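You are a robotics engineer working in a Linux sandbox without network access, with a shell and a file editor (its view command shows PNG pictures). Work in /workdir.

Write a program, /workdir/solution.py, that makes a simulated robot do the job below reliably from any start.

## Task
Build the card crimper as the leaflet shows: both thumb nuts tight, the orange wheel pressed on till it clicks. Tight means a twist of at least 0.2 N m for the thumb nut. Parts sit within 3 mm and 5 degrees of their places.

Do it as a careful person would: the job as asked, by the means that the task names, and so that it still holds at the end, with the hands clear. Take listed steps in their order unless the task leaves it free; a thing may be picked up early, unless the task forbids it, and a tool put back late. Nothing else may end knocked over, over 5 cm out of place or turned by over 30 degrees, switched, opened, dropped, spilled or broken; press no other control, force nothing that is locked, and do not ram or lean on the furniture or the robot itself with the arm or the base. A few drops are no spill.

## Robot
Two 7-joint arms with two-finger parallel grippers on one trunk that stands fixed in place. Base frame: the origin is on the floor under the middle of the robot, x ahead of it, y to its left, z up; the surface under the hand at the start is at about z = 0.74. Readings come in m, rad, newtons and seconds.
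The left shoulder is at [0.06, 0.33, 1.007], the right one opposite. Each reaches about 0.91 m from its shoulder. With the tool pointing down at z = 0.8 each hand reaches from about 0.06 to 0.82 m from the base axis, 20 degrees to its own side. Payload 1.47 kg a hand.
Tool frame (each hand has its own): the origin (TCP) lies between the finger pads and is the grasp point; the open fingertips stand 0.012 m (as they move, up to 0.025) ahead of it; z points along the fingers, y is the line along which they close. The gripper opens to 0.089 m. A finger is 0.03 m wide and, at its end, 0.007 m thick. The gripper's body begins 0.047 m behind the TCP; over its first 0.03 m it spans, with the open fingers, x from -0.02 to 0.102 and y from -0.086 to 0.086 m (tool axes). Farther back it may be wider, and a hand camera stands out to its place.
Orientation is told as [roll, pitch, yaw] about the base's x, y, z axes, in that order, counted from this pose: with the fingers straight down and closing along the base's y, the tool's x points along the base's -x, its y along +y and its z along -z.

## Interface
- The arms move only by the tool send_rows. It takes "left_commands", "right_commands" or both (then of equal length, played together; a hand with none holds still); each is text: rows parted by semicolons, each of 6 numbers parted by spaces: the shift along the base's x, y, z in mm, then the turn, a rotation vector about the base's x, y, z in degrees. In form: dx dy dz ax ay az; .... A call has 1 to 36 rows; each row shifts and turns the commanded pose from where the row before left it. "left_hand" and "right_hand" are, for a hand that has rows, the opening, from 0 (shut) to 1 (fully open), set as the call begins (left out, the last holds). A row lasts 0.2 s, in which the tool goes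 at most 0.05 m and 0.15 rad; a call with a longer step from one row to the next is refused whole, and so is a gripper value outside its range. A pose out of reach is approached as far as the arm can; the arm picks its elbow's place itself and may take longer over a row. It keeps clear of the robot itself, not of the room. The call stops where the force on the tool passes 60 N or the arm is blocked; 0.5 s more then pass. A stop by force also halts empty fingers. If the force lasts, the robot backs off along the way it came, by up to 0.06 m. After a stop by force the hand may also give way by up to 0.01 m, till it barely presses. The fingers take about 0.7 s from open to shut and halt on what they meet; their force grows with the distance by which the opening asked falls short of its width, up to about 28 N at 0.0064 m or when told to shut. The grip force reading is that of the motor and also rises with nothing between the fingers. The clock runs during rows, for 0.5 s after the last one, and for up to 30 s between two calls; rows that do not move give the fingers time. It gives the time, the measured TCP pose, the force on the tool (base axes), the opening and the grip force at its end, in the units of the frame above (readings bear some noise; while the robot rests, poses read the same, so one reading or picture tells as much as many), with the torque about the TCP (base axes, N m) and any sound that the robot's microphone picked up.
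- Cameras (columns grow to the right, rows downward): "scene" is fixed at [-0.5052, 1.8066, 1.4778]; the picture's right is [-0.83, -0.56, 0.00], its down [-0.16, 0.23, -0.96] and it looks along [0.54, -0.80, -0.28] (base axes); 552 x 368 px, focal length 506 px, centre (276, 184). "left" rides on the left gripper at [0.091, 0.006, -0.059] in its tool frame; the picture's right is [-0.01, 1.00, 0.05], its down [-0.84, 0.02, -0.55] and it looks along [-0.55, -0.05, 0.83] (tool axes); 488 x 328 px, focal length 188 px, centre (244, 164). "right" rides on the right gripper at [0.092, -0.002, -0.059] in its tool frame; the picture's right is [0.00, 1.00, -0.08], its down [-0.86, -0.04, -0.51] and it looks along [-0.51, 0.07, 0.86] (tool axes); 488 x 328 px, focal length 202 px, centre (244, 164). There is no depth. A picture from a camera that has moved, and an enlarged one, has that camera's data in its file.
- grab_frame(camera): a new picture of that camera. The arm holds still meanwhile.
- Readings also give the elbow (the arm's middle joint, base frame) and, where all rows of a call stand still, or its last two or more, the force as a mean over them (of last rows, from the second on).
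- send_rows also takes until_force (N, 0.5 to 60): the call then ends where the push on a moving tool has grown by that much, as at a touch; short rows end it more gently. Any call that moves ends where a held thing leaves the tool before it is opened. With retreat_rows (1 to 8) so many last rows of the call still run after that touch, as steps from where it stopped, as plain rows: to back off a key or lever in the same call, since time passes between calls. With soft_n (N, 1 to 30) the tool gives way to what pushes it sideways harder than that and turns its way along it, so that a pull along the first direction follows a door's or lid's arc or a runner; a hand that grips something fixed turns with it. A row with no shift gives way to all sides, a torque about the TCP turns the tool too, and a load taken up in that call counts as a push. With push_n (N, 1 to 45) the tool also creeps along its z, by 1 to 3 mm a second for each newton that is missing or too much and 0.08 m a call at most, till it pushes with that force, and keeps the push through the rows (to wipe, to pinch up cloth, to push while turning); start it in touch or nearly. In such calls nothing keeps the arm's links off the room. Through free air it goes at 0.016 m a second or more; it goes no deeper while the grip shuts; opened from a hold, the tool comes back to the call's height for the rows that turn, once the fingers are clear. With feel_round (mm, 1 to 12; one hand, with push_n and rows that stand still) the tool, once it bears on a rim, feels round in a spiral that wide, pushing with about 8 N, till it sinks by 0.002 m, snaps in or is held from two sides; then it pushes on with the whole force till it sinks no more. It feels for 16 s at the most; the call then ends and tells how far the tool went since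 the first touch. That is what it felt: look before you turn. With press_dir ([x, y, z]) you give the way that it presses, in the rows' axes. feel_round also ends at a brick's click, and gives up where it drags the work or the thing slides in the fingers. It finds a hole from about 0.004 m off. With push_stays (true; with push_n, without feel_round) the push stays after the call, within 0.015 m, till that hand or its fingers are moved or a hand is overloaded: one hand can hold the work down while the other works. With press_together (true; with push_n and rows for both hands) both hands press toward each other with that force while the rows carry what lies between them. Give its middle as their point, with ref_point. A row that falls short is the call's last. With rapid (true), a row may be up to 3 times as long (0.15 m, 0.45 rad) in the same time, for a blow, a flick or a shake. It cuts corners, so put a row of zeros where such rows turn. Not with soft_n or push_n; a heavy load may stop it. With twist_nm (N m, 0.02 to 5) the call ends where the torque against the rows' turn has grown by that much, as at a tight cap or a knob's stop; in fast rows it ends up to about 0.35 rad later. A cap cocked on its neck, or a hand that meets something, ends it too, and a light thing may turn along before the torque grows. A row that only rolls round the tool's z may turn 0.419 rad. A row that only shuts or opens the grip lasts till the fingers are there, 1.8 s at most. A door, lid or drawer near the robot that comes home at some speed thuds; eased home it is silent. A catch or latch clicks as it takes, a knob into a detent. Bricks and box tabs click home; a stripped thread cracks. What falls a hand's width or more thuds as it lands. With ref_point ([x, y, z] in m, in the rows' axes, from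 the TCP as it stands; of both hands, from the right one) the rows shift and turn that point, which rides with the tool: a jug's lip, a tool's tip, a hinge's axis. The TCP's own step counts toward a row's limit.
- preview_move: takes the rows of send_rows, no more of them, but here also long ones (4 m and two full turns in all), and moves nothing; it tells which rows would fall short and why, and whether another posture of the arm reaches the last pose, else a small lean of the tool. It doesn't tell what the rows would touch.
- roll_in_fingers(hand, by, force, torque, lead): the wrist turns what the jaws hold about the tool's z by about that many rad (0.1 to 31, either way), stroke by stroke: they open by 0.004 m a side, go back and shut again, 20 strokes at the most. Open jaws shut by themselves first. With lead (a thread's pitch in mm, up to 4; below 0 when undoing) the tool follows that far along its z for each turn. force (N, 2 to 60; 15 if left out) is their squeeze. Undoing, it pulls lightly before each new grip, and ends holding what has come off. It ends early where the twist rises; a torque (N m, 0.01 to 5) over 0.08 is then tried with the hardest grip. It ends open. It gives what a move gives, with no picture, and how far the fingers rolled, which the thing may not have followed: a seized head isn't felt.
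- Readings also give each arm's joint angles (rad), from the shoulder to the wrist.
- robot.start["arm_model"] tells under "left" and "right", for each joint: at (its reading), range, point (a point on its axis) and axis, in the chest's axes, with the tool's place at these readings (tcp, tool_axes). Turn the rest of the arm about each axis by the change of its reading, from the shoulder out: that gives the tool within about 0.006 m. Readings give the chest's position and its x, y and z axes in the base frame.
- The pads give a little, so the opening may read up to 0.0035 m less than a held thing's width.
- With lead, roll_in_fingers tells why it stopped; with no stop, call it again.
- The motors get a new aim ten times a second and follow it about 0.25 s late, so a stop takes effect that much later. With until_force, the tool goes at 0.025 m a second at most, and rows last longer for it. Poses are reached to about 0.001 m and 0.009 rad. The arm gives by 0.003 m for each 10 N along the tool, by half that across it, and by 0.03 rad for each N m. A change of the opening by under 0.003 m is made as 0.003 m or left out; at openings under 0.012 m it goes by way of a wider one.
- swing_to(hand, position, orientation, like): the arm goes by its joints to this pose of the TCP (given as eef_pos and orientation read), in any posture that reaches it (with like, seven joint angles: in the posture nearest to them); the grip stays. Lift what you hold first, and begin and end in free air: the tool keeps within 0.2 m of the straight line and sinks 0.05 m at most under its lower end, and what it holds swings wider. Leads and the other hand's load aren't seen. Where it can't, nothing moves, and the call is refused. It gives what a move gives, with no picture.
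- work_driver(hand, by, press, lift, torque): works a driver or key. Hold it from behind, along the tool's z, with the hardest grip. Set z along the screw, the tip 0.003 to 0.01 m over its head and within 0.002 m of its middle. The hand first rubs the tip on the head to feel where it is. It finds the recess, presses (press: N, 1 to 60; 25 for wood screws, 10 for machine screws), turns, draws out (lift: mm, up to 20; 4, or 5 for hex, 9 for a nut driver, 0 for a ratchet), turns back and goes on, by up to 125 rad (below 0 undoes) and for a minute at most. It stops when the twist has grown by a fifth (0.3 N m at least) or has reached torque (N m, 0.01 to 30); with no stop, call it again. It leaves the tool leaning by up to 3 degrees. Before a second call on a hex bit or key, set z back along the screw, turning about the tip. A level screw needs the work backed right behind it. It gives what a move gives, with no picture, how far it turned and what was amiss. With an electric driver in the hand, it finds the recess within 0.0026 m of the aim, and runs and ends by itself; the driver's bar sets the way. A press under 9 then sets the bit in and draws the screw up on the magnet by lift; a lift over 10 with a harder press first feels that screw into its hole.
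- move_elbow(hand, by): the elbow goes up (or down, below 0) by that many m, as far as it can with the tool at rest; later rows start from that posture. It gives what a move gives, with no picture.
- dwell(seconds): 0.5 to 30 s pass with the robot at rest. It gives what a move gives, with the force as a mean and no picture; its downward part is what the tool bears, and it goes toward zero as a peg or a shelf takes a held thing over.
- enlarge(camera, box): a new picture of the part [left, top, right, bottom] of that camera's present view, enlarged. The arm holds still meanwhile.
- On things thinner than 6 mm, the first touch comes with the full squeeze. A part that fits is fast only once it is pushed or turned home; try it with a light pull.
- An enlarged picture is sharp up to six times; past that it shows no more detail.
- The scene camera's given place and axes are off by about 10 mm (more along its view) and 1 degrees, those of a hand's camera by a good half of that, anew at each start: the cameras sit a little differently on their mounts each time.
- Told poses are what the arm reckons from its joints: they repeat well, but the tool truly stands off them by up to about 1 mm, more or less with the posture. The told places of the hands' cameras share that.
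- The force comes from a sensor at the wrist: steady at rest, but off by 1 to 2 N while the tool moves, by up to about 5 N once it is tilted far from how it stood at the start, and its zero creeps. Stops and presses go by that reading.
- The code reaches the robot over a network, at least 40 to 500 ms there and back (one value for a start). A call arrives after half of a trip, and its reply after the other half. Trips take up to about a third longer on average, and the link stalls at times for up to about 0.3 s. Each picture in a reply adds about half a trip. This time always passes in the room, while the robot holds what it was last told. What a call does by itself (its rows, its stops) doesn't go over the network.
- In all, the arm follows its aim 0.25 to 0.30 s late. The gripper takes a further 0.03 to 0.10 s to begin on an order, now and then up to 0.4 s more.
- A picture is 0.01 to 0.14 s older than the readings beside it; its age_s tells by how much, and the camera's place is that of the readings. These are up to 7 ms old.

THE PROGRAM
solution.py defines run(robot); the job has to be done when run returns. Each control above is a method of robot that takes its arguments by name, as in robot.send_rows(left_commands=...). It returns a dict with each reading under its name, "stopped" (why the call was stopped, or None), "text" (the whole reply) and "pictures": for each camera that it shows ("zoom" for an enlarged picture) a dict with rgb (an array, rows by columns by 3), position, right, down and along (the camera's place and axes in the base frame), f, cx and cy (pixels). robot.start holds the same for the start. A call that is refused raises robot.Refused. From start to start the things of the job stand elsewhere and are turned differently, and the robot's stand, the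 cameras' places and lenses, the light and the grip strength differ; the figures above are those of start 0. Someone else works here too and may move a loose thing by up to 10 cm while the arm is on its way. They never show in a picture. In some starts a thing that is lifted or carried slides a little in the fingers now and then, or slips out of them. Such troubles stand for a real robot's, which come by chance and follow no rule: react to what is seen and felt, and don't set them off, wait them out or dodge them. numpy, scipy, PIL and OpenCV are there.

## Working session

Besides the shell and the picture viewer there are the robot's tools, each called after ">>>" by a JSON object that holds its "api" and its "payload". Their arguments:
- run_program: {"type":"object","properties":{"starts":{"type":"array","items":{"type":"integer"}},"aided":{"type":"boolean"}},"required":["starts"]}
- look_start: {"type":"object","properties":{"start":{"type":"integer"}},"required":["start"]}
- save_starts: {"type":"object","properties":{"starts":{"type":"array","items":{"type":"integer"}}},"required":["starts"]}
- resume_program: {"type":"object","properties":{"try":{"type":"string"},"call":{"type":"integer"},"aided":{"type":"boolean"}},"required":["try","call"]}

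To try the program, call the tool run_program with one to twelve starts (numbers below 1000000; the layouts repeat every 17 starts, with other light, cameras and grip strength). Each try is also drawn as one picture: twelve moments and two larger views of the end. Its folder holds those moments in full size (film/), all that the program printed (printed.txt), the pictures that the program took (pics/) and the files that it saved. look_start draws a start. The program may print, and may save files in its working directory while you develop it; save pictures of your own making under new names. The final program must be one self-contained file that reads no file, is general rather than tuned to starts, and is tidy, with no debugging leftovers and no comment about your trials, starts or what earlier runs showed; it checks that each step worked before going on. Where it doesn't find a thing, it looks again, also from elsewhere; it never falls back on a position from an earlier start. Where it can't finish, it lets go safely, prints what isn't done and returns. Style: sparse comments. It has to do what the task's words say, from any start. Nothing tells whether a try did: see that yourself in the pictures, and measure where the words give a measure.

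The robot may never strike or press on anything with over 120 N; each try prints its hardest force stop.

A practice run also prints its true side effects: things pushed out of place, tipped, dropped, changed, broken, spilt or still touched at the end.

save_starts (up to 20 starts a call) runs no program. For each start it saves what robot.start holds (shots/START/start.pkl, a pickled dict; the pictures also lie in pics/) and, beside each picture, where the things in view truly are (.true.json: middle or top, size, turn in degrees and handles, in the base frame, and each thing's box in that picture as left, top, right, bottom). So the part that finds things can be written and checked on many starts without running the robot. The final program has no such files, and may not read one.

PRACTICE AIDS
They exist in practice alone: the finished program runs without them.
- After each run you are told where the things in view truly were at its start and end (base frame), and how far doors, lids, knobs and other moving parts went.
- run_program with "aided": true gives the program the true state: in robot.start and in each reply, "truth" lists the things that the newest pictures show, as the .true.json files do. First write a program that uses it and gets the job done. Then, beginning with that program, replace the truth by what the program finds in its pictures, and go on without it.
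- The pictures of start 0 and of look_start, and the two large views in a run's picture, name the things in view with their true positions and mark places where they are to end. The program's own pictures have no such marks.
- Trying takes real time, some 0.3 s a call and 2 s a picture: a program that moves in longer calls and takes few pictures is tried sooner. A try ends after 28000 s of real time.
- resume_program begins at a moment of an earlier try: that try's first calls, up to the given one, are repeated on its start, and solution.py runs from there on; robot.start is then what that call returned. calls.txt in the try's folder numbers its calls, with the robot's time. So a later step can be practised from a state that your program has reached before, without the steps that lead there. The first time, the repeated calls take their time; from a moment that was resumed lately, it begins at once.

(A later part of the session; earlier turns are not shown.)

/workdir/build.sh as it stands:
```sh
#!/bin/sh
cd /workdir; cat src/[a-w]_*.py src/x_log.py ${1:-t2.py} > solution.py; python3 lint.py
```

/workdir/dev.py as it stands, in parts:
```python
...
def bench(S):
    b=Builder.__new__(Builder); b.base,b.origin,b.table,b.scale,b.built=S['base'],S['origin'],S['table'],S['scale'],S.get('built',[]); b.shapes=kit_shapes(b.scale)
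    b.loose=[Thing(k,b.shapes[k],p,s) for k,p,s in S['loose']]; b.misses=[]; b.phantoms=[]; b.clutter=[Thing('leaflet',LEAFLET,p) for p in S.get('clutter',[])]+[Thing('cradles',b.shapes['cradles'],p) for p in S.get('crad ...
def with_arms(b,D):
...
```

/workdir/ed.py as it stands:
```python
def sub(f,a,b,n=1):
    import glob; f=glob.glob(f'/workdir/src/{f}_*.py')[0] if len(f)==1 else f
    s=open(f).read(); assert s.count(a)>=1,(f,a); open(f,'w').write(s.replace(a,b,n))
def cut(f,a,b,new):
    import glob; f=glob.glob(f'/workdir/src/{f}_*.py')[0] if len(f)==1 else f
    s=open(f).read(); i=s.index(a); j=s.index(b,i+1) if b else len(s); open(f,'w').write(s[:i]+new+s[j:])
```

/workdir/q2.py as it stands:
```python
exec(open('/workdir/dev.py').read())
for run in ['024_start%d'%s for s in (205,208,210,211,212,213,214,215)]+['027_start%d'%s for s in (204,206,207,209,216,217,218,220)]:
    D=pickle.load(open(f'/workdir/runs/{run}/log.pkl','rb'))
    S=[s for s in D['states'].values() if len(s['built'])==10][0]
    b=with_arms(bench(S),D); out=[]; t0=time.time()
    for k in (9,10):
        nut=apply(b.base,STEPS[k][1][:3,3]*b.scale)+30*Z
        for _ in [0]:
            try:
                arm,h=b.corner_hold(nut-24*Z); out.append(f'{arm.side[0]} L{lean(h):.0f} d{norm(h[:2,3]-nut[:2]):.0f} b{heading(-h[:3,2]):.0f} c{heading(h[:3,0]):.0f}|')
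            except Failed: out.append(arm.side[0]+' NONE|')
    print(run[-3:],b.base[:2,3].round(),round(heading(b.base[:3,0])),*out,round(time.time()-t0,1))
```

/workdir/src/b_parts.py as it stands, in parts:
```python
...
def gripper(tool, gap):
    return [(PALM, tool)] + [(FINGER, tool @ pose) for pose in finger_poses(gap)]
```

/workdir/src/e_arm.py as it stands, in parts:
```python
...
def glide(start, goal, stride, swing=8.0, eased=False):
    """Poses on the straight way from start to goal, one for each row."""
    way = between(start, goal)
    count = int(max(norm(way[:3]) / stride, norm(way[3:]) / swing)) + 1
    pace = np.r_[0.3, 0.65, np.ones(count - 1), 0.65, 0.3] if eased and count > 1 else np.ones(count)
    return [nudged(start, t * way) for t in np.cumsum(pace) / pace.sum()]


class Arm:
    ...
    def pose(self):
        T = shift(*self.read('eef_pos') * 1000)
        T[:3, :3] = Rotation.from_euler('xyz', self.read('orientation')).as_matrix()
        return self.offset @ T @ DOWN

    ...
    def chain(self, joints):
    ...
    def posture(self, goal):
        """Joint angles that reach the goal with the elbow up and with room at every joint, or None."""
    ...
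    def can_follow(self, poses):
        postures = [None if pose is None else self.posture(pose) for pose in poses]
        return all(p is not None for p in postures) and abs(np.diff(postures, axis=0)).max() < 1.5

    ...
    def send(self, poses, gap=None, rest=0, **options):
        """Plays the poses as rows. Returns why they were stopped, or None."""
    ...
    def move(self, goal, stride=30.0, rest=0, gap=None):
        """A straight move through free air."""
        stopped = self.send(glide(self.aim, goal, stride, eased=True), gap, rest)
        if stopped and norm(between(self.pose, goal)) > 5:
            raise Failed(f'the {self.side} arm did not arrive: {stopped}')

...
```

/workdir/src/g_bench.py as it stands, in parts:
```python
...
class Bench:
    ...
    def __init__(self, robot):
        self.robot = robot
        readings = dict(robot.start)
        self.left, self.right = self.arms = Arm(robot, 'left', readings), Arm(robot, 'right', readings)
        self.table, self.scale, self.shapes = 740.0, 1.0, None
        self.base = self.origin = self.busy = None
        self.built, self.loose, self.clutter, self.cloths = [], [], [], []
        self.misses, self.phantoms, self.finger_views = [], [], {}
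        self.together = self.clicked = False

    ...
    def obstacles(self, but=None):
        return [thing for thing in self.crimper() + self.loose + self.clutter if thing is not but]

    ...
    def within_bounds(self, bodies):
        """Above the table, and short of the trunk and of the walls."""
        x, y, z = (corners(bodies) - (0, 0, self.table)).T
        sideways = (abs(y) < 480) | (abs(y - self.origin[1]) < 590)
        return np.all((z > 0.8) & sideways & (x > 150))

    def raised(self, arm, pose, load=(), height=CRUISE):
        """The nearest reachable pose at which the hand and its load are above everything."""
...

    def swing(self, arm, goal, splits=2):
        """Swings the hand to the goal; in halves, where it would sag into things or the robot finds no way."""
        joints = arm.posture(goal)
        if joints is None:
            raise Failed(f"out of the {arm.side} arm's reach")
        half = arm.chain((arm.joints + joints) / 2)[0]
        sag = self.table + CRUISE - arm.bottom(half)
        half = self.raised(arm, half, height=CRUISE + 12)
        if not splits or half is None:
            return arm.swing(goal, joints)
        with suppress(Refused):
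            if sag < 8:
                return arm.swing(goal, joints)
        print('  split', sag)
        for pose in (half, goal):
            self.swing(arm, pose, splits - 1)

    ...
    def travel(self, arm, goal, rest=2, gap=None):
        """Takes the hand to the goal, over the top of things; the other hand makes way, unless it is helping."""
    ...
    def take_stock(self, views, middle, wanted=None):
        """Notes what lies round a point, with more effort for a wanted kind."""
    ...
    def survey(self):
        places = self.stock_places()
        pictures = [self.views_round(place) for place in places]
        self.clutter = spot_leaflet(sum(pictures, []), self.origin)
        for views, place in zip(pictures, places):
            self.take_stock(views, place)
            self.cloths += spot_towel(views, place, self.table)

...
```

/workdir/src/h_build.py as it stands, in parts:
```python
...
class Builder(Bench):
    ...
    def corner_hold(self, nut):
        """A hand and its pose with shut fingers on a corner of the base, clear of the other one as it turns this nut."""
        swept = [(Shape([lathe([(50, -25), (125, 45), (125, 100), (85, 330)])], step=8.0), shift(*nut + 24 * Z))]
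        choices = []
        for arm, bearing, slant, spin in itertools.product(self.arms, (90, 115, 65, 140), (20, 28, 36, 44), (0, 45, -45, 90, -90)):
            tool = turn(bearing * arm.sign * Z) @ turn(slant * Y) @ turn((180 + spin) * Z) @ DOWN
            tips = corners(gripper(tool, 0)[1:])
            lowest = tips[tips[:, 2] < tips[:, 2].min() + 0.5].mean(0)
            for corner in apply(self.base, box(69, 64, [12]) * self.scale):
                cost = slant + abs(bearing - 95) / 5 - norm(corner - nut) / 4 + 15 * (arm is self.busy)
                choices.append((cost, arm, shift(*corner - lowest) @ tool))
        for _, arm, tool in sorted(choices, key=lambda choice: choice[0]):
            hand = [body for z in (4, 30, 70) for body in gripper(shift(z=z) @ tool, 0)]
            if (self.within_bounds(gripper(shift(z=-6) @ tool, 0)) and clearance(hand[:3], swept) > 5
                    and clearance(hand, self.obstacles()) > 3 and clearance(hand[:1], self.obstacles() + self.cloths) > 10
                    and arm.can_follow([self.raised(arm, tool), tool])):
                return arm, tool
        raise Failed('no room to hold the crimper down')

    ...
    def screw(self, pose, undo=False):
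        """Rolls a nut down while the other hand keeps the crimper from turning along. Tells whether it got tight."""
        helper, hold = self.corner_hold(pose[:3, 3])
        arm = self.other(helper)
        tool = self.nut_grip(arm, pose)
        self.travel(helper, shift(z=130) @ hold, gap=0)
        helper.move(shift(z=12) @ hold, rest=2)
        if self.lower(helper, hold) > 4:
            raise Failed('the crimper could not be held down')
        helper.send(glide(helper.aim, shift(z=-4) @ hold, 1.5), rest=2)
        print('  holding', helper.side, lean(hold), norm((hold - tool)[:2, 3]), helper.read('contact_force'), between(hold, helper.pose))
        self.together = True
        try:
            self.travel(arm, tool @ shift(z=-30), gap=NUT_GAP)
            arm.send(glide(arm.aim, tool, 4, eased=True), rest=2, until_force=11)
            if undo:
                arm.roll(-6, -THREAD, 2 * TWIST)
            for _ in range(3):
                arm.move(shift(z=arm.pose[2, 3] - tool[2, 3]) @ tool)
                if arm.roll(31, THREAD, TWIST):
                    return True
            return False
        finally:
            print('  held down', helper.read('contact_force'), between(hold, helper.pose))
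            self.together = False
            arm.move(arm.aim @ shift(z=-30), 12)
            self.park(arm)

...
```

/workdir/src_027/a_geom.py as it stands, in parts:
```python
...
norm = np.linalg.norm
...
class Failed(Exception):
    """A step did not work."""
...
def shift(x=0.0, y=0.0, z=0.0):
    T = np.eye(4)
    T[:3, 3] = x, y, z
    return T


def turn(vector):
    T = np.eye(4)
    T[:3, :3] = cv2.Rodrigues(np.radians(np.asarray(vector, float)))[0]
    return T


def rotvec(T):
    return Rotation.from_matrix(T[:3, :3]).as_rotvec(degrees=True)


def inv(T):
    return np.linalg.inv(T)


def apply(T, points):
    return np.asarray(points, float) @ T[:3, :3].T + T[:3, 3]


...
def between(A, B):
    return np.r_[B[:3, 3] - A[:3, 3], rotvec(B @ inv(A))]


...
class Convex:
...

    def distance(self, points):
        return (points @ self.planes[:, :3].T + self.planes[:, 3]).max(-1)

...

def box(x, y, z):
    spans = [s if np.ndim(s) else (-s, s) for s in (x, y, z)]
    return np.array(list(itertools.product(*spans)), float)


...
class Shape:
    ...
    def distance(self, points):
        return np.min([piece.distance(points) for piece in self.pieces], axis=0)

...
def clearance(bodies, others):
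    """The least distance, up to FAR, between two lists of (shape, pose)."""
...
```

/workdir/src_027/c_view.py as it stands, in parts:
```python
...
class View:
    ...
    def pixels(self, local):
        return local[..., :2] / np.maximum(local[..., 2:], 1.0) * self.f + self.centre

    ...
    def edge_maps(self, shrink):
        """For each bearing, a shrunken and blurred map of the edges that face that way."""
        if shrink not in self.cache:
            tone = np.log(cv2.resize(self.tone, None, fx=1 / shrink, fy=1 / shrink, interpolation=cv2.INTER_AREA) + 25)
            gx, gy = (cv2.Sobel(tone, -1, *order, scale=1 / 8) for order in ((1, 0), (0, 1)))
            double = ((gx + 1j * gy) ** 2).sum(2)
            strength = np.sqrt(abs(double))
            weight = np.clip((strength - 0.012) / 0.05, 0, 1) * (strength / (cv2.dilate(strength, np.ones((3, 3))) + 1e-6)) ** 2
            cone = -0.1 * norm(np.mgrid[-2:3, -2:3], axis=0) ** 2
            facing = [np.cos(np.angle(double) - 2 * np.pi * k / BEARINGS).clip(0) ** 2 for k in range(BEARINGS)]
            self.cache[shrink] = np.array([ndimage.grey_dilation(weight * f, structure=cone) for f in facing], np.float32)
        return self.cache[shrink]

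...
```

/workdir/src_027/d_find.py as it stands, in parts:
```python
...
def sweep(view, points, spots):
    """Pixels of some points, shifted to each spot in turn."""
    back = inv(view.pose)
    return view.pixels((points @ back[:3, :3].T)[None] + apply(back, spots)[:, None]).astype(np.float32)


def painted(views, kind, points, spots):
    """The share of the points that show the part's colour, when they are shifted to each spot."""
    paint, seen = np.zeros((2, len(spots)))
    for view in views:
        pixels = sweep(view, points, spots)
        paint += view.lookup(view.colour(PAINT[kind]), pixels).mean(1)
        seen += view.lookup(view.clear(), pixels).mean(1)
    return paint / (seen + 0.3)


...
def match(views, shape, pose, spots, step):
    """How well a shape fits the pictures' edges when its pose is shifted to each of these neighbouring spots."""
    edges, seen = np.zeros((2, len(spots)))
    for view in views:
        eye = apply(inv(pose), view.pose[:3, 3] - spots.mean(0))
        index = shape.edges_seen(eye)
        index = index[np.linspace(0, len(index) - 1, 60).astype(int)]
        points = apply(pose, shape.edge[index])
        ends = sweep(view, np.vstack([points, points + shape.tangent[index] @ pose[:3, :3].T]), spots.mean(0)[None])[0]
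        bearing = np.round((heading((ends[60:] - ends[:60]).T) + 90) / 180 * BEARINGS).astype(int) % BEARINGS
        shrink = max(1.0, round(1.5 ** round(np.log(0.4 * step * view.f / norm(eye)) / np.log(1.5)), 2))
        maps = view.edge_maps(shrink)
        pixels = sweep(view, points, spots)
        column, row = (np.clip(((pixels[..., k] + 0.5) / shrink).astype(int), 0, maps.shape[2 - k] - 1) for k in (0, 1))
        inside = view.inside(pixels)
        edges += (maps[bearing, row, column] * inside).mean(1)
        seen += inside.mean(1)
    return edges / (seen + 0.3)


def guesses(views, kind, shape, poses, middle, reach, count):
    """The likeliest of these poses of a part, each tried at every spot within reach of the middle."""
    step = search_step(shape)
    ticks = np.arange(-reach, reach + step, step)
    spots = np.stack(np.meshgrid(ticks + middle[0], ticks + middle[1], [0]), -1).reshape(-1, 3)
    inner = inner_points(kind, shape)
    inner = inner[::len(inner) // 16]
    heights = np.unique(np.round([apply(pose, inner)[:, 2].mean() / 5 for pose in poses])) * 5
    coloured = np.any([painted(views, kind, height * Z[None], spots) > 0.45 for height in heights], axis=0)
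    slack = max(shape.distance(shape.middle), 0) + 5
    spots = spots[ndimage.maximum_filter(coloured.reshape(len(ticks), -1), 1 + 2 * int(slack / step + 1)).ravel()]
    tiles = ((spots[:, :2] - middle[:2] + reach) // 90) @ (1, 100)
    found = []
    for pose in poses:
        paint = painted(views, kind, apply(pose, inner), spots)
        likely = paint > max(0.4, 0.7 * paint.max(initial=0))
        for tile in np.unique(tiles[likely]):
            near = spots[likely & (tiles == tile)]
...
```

```bash
cd /workdir && export OMP_NUM_THREADS=1 OPENBLAS_NUM_THREADS=1; cat > e4.py <<'E'
from ed import *
cut('a',"    def distance(self, points):\n        return (points @","\n\ndef box(",'''    def heights(self, points):
        """How far outside each plane each point lies."""
        return self.planes[:, :3] @ points.reshape(-1, 3).T + self.planes[:, 3:]

    def hides(self, points, eye, margin):
        start = self.heights(points) - margin
        slope = self.heights(eye) - margin - start
        t = -start / np.where(abs(slope) < 1e-9, 1e-9, slope)
        entering = slope <= -1e-9
        return np.where(entering, t, 0).max(0, initial=0) < np.where(entering, 1, t).min(0, initial=1)
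''')
sub('a',"np.min([piece.distance(points) for piece in self.pieces], axis=0)","np.min([piece.heights(points).max(0) for piece in self.pieces], axis=0)")
sub('d',"max(shape.distance(shape.middle), 0)","max(*shape.distance(shape.middle), 0)")
cut('d',"    back = inv(view.pose)\n    return view.pixels((points @","\n\ndef painted(",'''    back = inv(view.pose)
    x, y, z = np.float32(back[:3, :3] @ points.T)[:, None] + np.float32(apply(back, spots).T)[:, :, None]
    size = np.float32(view.f) / np.maximum(z, 1)
    return np.moveaxis(np.array([x * size, y * size]) + np.float32(view.centre)[:, None, None], 0, -1)
''')
sub('c',"self.cache[shrink] = np.array([ndimage.grey_dilation(weight * f, structure=cone) for f in facing], np.float32)","self.cache[shrink] = np.uint8([255 * ndimage.grey_dilation(weight * f, structure=cone) for f in facing])")
sub('d',"edges += (maps[bearing, row, column] * inside).mean(1)","edges += (maps[bearing, row, column] * inside).mean(1) / 255")
cut('g',"        for views, place in zip(pictures, places):","            self.take_stock(views, place)\n","        for place in places:\n            views = pictures.pop(0)\n")
# hold-down
cut('h',"            hand = [body for z in (4, 30, 70)","                return arm, tool",'''            hand, obstacles = gripper(tool, 0), self.obstacles()
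            if (self.within_bounds(gripper(shift(z=-6) @ tool, 0)) and clearance(hand, swept) > 5
                    and clearance(hand[:1], obstacles + self.cloths) > 10
                    and all(clearance(gripper(shift(z=z) @ tool, 0), obstacles) > 3.5 for z in range(4, 110, 4))
                    and arm.can_follow([self.raised(arm, tool), tool])):
''')
sub('h',"""        self.travel(helper, shift(z=130) @ hold, gap=0)
        helper.move(shift(z=12) @ hold, rest=2)
""","""        self.travel(helper, shift(z=125) @ hold, rest=3, gap=0)
""")
sub('h',"""            raise Failed('the crimper could not be held down')
        helper.send(glide(helper.aim, shift(z=-4) @ hold, 1.5), rest=2)""","""            self.misses.append(hold)
            raise Failed('the crimper could not be held down')
        helper.send(glide(helper.aim, shift(z=helper.pose[2, 3] - hold[2, 3] - 5) @ hold, 1.5), rest=2)""")
sub('h',"""                choices.append((cost, arm, shift(*corner - lowest) @ tool))""","""                hold = shift(*corner - lowest) @ tool
                choices.append((cost + 30 * sum(norm(between(hold, miss)) < 30 for miss in self.bad_holds), arm, hold))""")
sub('h',"self.misses.append(hold)","self.bad_holds.append(hold)")
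sub('g',"self.misses, self.phantoms, self.finger_views = [], [], {}","self.misses, self.phantoms, self.bad_holds, self.finger_views = [], [], [], {}")
sub('dev.py',"b.misses=[];","b.misses=[]; b.bad_holds=[];")
sub('h',"""                arm.move(shift(z=arm.pose[2, 3] - tool[2, 3]) @ tool)
""","""                arm.unwind(shift(z=arm.pose[2, 3] - tool[2, 3]) @ tool)
""")
sub('e',"    def swing(",'''    def unwind(self, goal):
        """Rolls the hand back to a pose, the way round that its last joint allows."""
        half = self.chain((self.joints + self.posture(goal)) / 2)[0]
        half = goal @ turn(rotvec(inv(goal) @ half) * Z)
        if self.send(glide(self.aim, half, 4) + glide(half, goal, 4)):
            raise Failed(f'the {self.side} hand did not roll back')

    def swing(''')
E
python3 e4.py; python3 prof.py | cut -c1-150 | grep -v '^$' | head -36; python3 q2.py
```

```text
   spot top bar 0 0.82 [590 258 763] T0 h22.0; 0.51 [485  28 763] T17 h14.1;
   spot feed table 0 0.84 [673 100 761] T21 h-1.4; 0.79 [671 300 766] T0 h8.4;
   spot cheek 0 0.83 [739 317 790] T0 h8.9; 0.82 [730 209 790] T0 h8.8;
   spot red roller 0
   spot wheel 0
   spot drive roller 0 0.49 [843  60 759] T0 h8.3;
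   spot block 0
   spot nut 0 0.36 [677 115 744] T0 h-1.6;
   spot board 0 0.88 [669 243 740] T0 h-1.2;
   spot red roller 0 0.77 [ 682 -290  767] T0 h16.6;
   spot wheel 0 0.75 [ 565 -363  760] T0 h9.9;
   spot drive roller 0 0.65 [ 751 -300  768] T0 h17.0; 0.32 [844 -73 761] T0 h9.9;
   spot block 0 0.71 [ 752 -185  758] T2 h8.9; 0.70 [ 581 -194  759] T0 h10.1;
   spot nut 0 0.82 [ 541 -184  756] T0 h10.2; 0.78 [ 695 -189  755] T0 h9.9; 0.36 [ 700 -179  739] T3 h-6.9;
   spot board 0 0.79 [ 662 -290  740] T0 h-0.9;
542.972 663.18
Tue Jan  5 10:35:46 2027    /tmp/prof
         39961920 function calls (39961855 primitive calls) in 83.252 seconds
   Ordered by: cumulative time
   List reduced from 342 to 28 due to restriction <28>
   ncalls  tottime  percall  cumtime  percall filename:lineno(function)
        1    0.000    0.000   83.252   83.252 {built-in method builtins.exec}
        1    0.000    0.000   83.252   83.252 <string>:1(<module>)
        1    0.000    0.000   83.252   83.252 /workdir/src/g_bench.py:284(survey)
        2    0.001    0.000   82.704   41.352 /workdir/src/g_bench.py:270(take_stock)
       15    0.012    0.001   82.702    5.513 /workdir/src/g_bench.py:250(spot)
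       15    0.890    0.059   60.451    4.030 /workdir/src/d_find.py:130(guesses)
    13232    6.679    0.001   45.315    0.003 /workdir/src/d_find.py:110(match)
    77485    0.929    0.000   22.487    0.000 /workdir/src/a_geom.py:190(edges_seen)
       15    0.011    0.001   22.218    1.481 /workdir/src/d_find.py:236(detect)
      445    0.127    0.000   21.934    0.049 /workdir/src/d_find.py:203(refine)
   130075    0.417    0.000   19.475    0.000 /workdir/src/a_geom.py:187(hides)
   421936   10.670    0.000   18.121    0.000 /workdir/src/a_geom.py:120(hides)
      439    0.720    0.002   17.513    0.040 /workdir/src/c_view.py:169(fit_edges)
     1390    0.114    0.000   11.404    0.008 /workdir/src/d_find.py:70(painted)
    10513    0.709    0.000    9.625    0.001 /workdir/src/c_view.py:141(outline)
205 [467.  -1.] -19 r L20 d154 b-90 c-90| l L28 d136 b90 c90| 0.5
208 [399. -31.] -113 r L28 d137 b-90 c-41| l L28 d156 b90 c139| 0.4
210 [388. -27.] -69 r L36 d146 b-90 c-141| r NONE| 1.4
211 [424. -59.] -114 r L28 d148 b-115 c-25| l L28 d147 b65 c155| 0.3
212 [464. -85.] -163 l L36 d156 b90 c39| l L28 d149 b90 c90| 0.5
213 [ 432. -121.] -116 r L28 d146 b-115 c-25| l L36 d145 b115 c166| 0.5
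214 [433.   1.] -119 r L44 d148 b-115 c-61| l L36 d148 b90 c-0| 0.9
215 [389.  17.] 50 l L28 d140 b90 c139| r L20 d156 b-90 c-43| 0.3
204 [454. 119.] 116 l L28 d155 b90 c41| r L28 d136 b-90 c-139| 0.4
206 [380. -57.] -56 r L20 d155 b-90 c-137| l L28 d139 b90 c41| 0.4
207 [406. -81.] -21 r L20 d148 b-90 c-90| r L28 d152 b-115 c-115| 0.3
209 [420.  -3.] 112 l L20 d153 b65 c18| r L28 d162 b-65 c25| 0.4
216 [385.  56.] -119 l L44 d87 b115 c169| l L36 d148 b90 c141| 1.1
217 [411. -27.] -66 r L28 d157 b-90 c-139| l L28 d137 b90 c41| 0.6
218 [394.  25.] -174 l L28 d143 b90 c41| l L28 d142 b90 c139| 0.2
220 [394.  16.] -14 r L28 d145 b-90 c-90| r L36 d152 b-90 c-39| 0.4
```

```bash
cd /workdir && awk '/STEP feed/{c++} c>=2' runs/028_start221/log.txt | grep -v -E "spot (top|wheel|nut|board)|  base |split" | cut -c1-170 | head -75; echo; awk '/STEP top/{c++} c>=1' runs/028_start223/log.txt | grep -v -E "spot (wheel|nut|board)|  base |split" | cut -c1-170 | head -22
```

```text
STEP feed table 0 call 311
   spot feed table 0 0.83 [597 214 763] T108 h0.0;
  plan feed table left ((-30, -9, 11), 18, 74, 0, 5) cost 110.15 lean 34.35 62.0 gaps 20.0 20.0
  pick 0.6 [ 0.07 -0.23  0.    0.   -0.   -0.1 ]
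  held 0.83 [-1.    0.18  0.81 -0.36  0.93 -0.07]
  lowered -1.91 False
STEP feed table 1 call 332
   spot feed table 0 0.77 [ 477 -180  757] T90 h-0.2;
  plan feed table right ((-30, 9, 11), 18, 62, 0, 2) cost 115.8 lean 28.0 62.0 gaps 20.0 20.0
  pick 0.79 [-0.38  0.31  0.   -0.    0.    0.25]
   [349] heard: thud | stopped (right hand): the held thing left the tool
TROUBLE Lost('the feed table slipped out of the fingers')
   spot feed table 0 0.80 [463 -52 757] T90 h-0.5;
STEP feed table 2 call 361
   spot feed table 0 0.74 [464 -52 757] T90 h-0.3;
  plan feed table right ((-30, 9, 11), 18, 62, 0, 5) cost 103.8 lean 28.0 62.0 gaps 20.0 20.0
  pick 0.67 [-0.59  0.22  0.    0.   -0.   -0.86]
  held 0.92 [ 0.29 -0.17 -0.15 -0.02 -0.32 -0.04]
   [380] stopped in row 13 (right hand): TOUCH
  lowered 0.11 True
STEP feed table 3 call 382
   spot feed table 0 0.77 [ 420 -112  758] T90 h0.1;
  plan feed table right ((-30, -9, 11), 18, 62, 0, 5) cost 103.8 lean 28.0 62.0 gaps 20.0 20.0
  pick 0.62 [-0.11 -0.52  0.   -0.   -0.    0.23]
  held 0.85 [ 0.82  0.01 -0.22  0.02 -0.   -0.16]
   [402] stopped in row 13 (right hand): TOUCH
  lowered 0.13 True
STEP feed table 4 call 404
   spot feed table 0 0.82 [ 461 -188  757] T90 h-0.4;
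  plan feed table right ((-30, -9, 11), 18, 62, 0, 5) cost 103.8 lean 28.0 62.0 gaps 20.0 20.0
  pick 0.65 [-0.67  0.24  0.   -0.    0.   -0.1 ]
  held 0.86 [-0.33 -0.04 -0.16 -0.42  0.2  -0.22]
   [426] stopped in row 13 (right hand): TOUCH
  lowered -0.28 True
STEP feed table 5 call 428
   spot feed table 0 0.76 [ 467 -190  757] T90 h0.1;
  plan feed table right ((30, -9, 11), 18, 62, 0, 2) cost 115.8 lean 28.0 62.0 gaps 20.0 20.0
  pick 0.67 [ 0.48 -0.14  0.    0.    0.    0.34]
  held 0.93 [-0.79 -0.19  0.73 -0.09  0.1   0.14]
   [449] stopped in row 14 (right hand): TOUCH
  lowered -0.08 True
STEP feed table 6 call 451
   spot feed table 0 0.76 [ 415 -119  758] T90 h0.2;
  plan feed table right ((-30, -9, 11), 18, 62, 0, 5) cost 103.8 lean 28.0 62.0 gaps 20.0 20.0
  pick 0.57 [-0.26 -1.02  0.    0.   -0.    0.37]
   [468] heard: thud | stopped (right hand): the held thing left the tool
TROUBLE Lost('the feed table slipped out of the fingers')
   spot feed table 0 0.82 [ 470 -166  757] T90 h-0.6;
STEP feed table 7 call 480
   spot feed table 0 0.78 [ 470 -166  757] T90 h-0.0;
  plan feed table right ((-30, 9, 11), 18, 62, 0, 5) cost 103.8 lean 28.0 62.0 gaps 20.0 20.0
  pick 0.73 [ 0.62  0.27  0.    0.    0.   -0.08]
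  held 0.93 [-0.35 -0.16  0.81  0.1  -0.08  0.  ]
   [499] stopped in row 13 (right hand): TOUCH
  lowered 0.11 True
STEP feed table 8 call 501
   spot feed table 0 0.58 [ 417 -105  757] T90 h-0.9;
   spot feed table 1 0.58 [ 417 -105  757] T90 h-0.9;
   spot feed table 2 0.58 [ 417 -105  757] T90 h-0.9;
  plan feed table right ((30, 9, 11), 18, 62, 0, 5) cost 103.8 lean 28.0 62.0 gaps 20.0 20.0
  pick 0.0 [ 0.1  -0.08  0.   -0.    0.   -0.02]
TROUBLE Lost('the feed table is not where it was')
   spot feed table 0 0.83 [361 -32 757] T90 h-0.2;
STEP feed table 9 call 525
   spot feed table 0 0.77 [361 -31 757] T90 h0.0;
  plan feed table right ((-30, 9, 11), 18, 62, 0, 5) cost 103.8 lean 28.0 62.0 gaps 20.0 20.0
  pick 0.62 [-0.44 -0.48  0.    0.   -0.   -0.7 ]
  held 0.93 [ 0.59 -0.18  0.14  0.16 -0.38 -0.03]
   [545] stopped in row 13 (right hand): TOUCH
  lowered 0.03 True
Traceback (most recent call last):
  File "solution.py", line 1828, in run
    b.next_step(); print('  cpu',time.process_time()-t0)
    ~~~~~~~~~~~^^
  File "solution.py", line 1766, in next_step

STEP top bar 0 call 316
   spot top bar 0 0.80 [511 226 769] T0 h22.7; 0.34 [508 232 758] T4 h7.8;
  plan top bar left ((0, 0, 4), 46, 0, 0, 3) cost 0.0 lean 0.0 0.0 gaps 20.0 20.0
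  pick 0.77 [ 0.08 -0.1   0.   -0.    0.   -0.05]
   [332] stopped (left hand): the held thing left the tool
LOST the top bar slipped out of the fingers [414.18 -29.9  893.02]
  located 0.03 [-0.22 -0.24 -0.46] 0.84
  located 0.05 [-0.49 -0.3  -0.3 ] 2.83
  located 0.02 [-0.57 -0.41 -0.35] 1.14
TROUBLE Lost('the top bar is not at its place')
   spot top bar 0 0.89 [456  44 745] T0 h-0.9; 0.49 [450  36 763] T4 h13.1;
STEP top bar 1 call 355
   spot top bar 0 0.83 [456  43 746] T0 h-0.2;
TROUBLE Failed('no way to take hold of the top bar')
STEP top bar 2 call 361
   spot top bar 0 0.81 [456  43 746] T0 h-0.1;
TROUBLE Failed('no way to take hold of the top bar')
STEP top bar 3 call 367
   spot top bar 0 0.82 [456  43 746] T0 h0.2;
TROUBLE Failed('no way to take hold of the top bar')
STEP top bar 4 call 373
   spot top bar 0 0.82 [456  43 746] T0 h-0.2;
```

```bash
cd /workdir && ls && wc -l src/*.py && cat mk.py && cat t5.py
```

```text
__pycache__
an1.py
build.sh
cal2.py
cal3.py
cal4.py
col1.py
det.py
dev.py
e1.py
e2.py
e3.py
e4.py
ed.py
exp1.py
fing.py
fit1.py
fit2.py
fit3.py
fit4.py
fit5.py
ins.py
lint.py
log.txt
mk.py
mont.py
pics
plans.py
prof.py
q.py
q2.py
runs
scales.json
shots
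show.py
solution.py
src
src_027
start0
t1.py
t2.py
t3.py
t4.py
t5.py
tab.py
tablez.json
  209 src/a_geom.py
  110 src/b_parts.py
  197 src/c_view.py
  247 src/d_find.py
  200 src/e_arm.py
   61 src/f_grasp.py
  324 src/g_bench.py
  440 src/h_build.py
   23 src/x_log.py
 1811 total
#!/usr/bin/env python3
# usage: mk.py [RUN CALL] [NAME=VALUE ...]   builds the dev solution.py
import sys,pickle,base64,zlib,os,numpy as np
a=[x for x in sys.argv[1:] if '=' not in x]; o=[x for x in sys.argv[1:] if '=' in x]
if a:
    D=pickle.load(open(f'/workdir/runs/{a[0]}/log.pkl','rb')); st=dict(D['start'])
    st['pictures']={k:dict(v,rgb=np.zeros_like(v['rgb'])) for k,v in st['pictures'].items()}
    o.append('RESUME=%r'%base64.b64encode(zlib.compress(pickle.dumps((st,D['states'][int(a[1])])))))
o=[open(x[4:]).read() if x.startswith('EXP=') else x for x in o]
open('/tmp/tail.py','w').write(open('/workdir/t5.py').read().replace('#OPTS','\n'.join(o)))
os.system('/workdir/build.sh /tmp/tail.py | grep -v -e decompress -e b64decode')
def snap(b):
    return dict(base=b.base.copy(),origin=b.origin,table=b.table,scale=b.scale,mounts={a.side:a.mount for a in b.arms},hues={a.side:a.hues for a in b.arms},offsets={a.side:a.offset for a in b.arms},
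                built=list(b.built),clutter=[t.pose for t in b.clutter if t.kind=='leaflet'],cradles=[t.pose for t in b.clutter if t.kind=='cradles'],cloths=[t.shape.corners for t in b.cloths],loose=[(t.kind,t.pose.copy(),t.score) for t in b.loose],busy=b.busy and b.busy.side,aims={a.side:a.aim for a in b.arms})
RESUME=None
UPTO=12
RECHECK=False
VERBOSE=False
#OPTS
def restore(robot):
    import base64,zlib
    start,S=pickle.loads(zlib.decompress(base64.b64decode(RESUME))); now=robot.start; robot.start=start
    b=Builder(robot); b.left.readings.update(now)
    b.base,b.origin,b.table,b.scale,b.built=S['base'],S['origin'],S['table'],S['scale'],S['built']; b.shapes=kit_shapes(b.scale)
    b.loose=[Thing(k,b.shapes[k],p,s) for k,p,s in S['loose']]
    b.clutter=[Thing('leaflet',LEAFLET,p) for p in S.get('clutter',[])]+[Thing('cradles',b.shapes['cradles'],p) for p in S.get('cradles',[])]; b.cloths=[Thing('towel',Shape([p],step=6.),np.eye(4)) for p in S.get('cloths',[])]
    for a in b.arms:
        a.mount,a.hues,a.offset,a.aim=S['mounts'][a.side],S['hues'][a.side],S['offsets'][a.side],S['aims'][a.side]
        a.parked=a.side!=S['busy']
        if a.side==S['busy']: b.busy=a
    return b
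def run(robot):
    robot=Logged(robot)
    try:
        if RESUME: b=restore(robot)
        else:
            b=Builder(robot); b.prepare()
        robot.verbose=VERBOSE
        while len(b.built)<UPTO:
            robot.state=robot.states[robot.n]=snap(b); t0=time.process_time(); robot.limit=robot.n+260
            b.next_step(); print('  cpu',time.process_time()-t0)
        robot.states[robot.n]=snap(b); print('END call',robot.n)
        if UPTO==12 and RECHECK:
            for k,place in b.built[9:11]:
                globals()['TWIST']=0.22; robot.limit+=40; print('RECHECK',b.screw(b.base@place))
        if UPTO==12: b.stand_back(); builtins.print('DONE',robot.n,robot.last['t'])
    except Exception as e: print(traceback.format_exc()[-700:]); builtins.print('FAILED at',len(b.built),repr(e)[:100])
    finally: robot.save()
```

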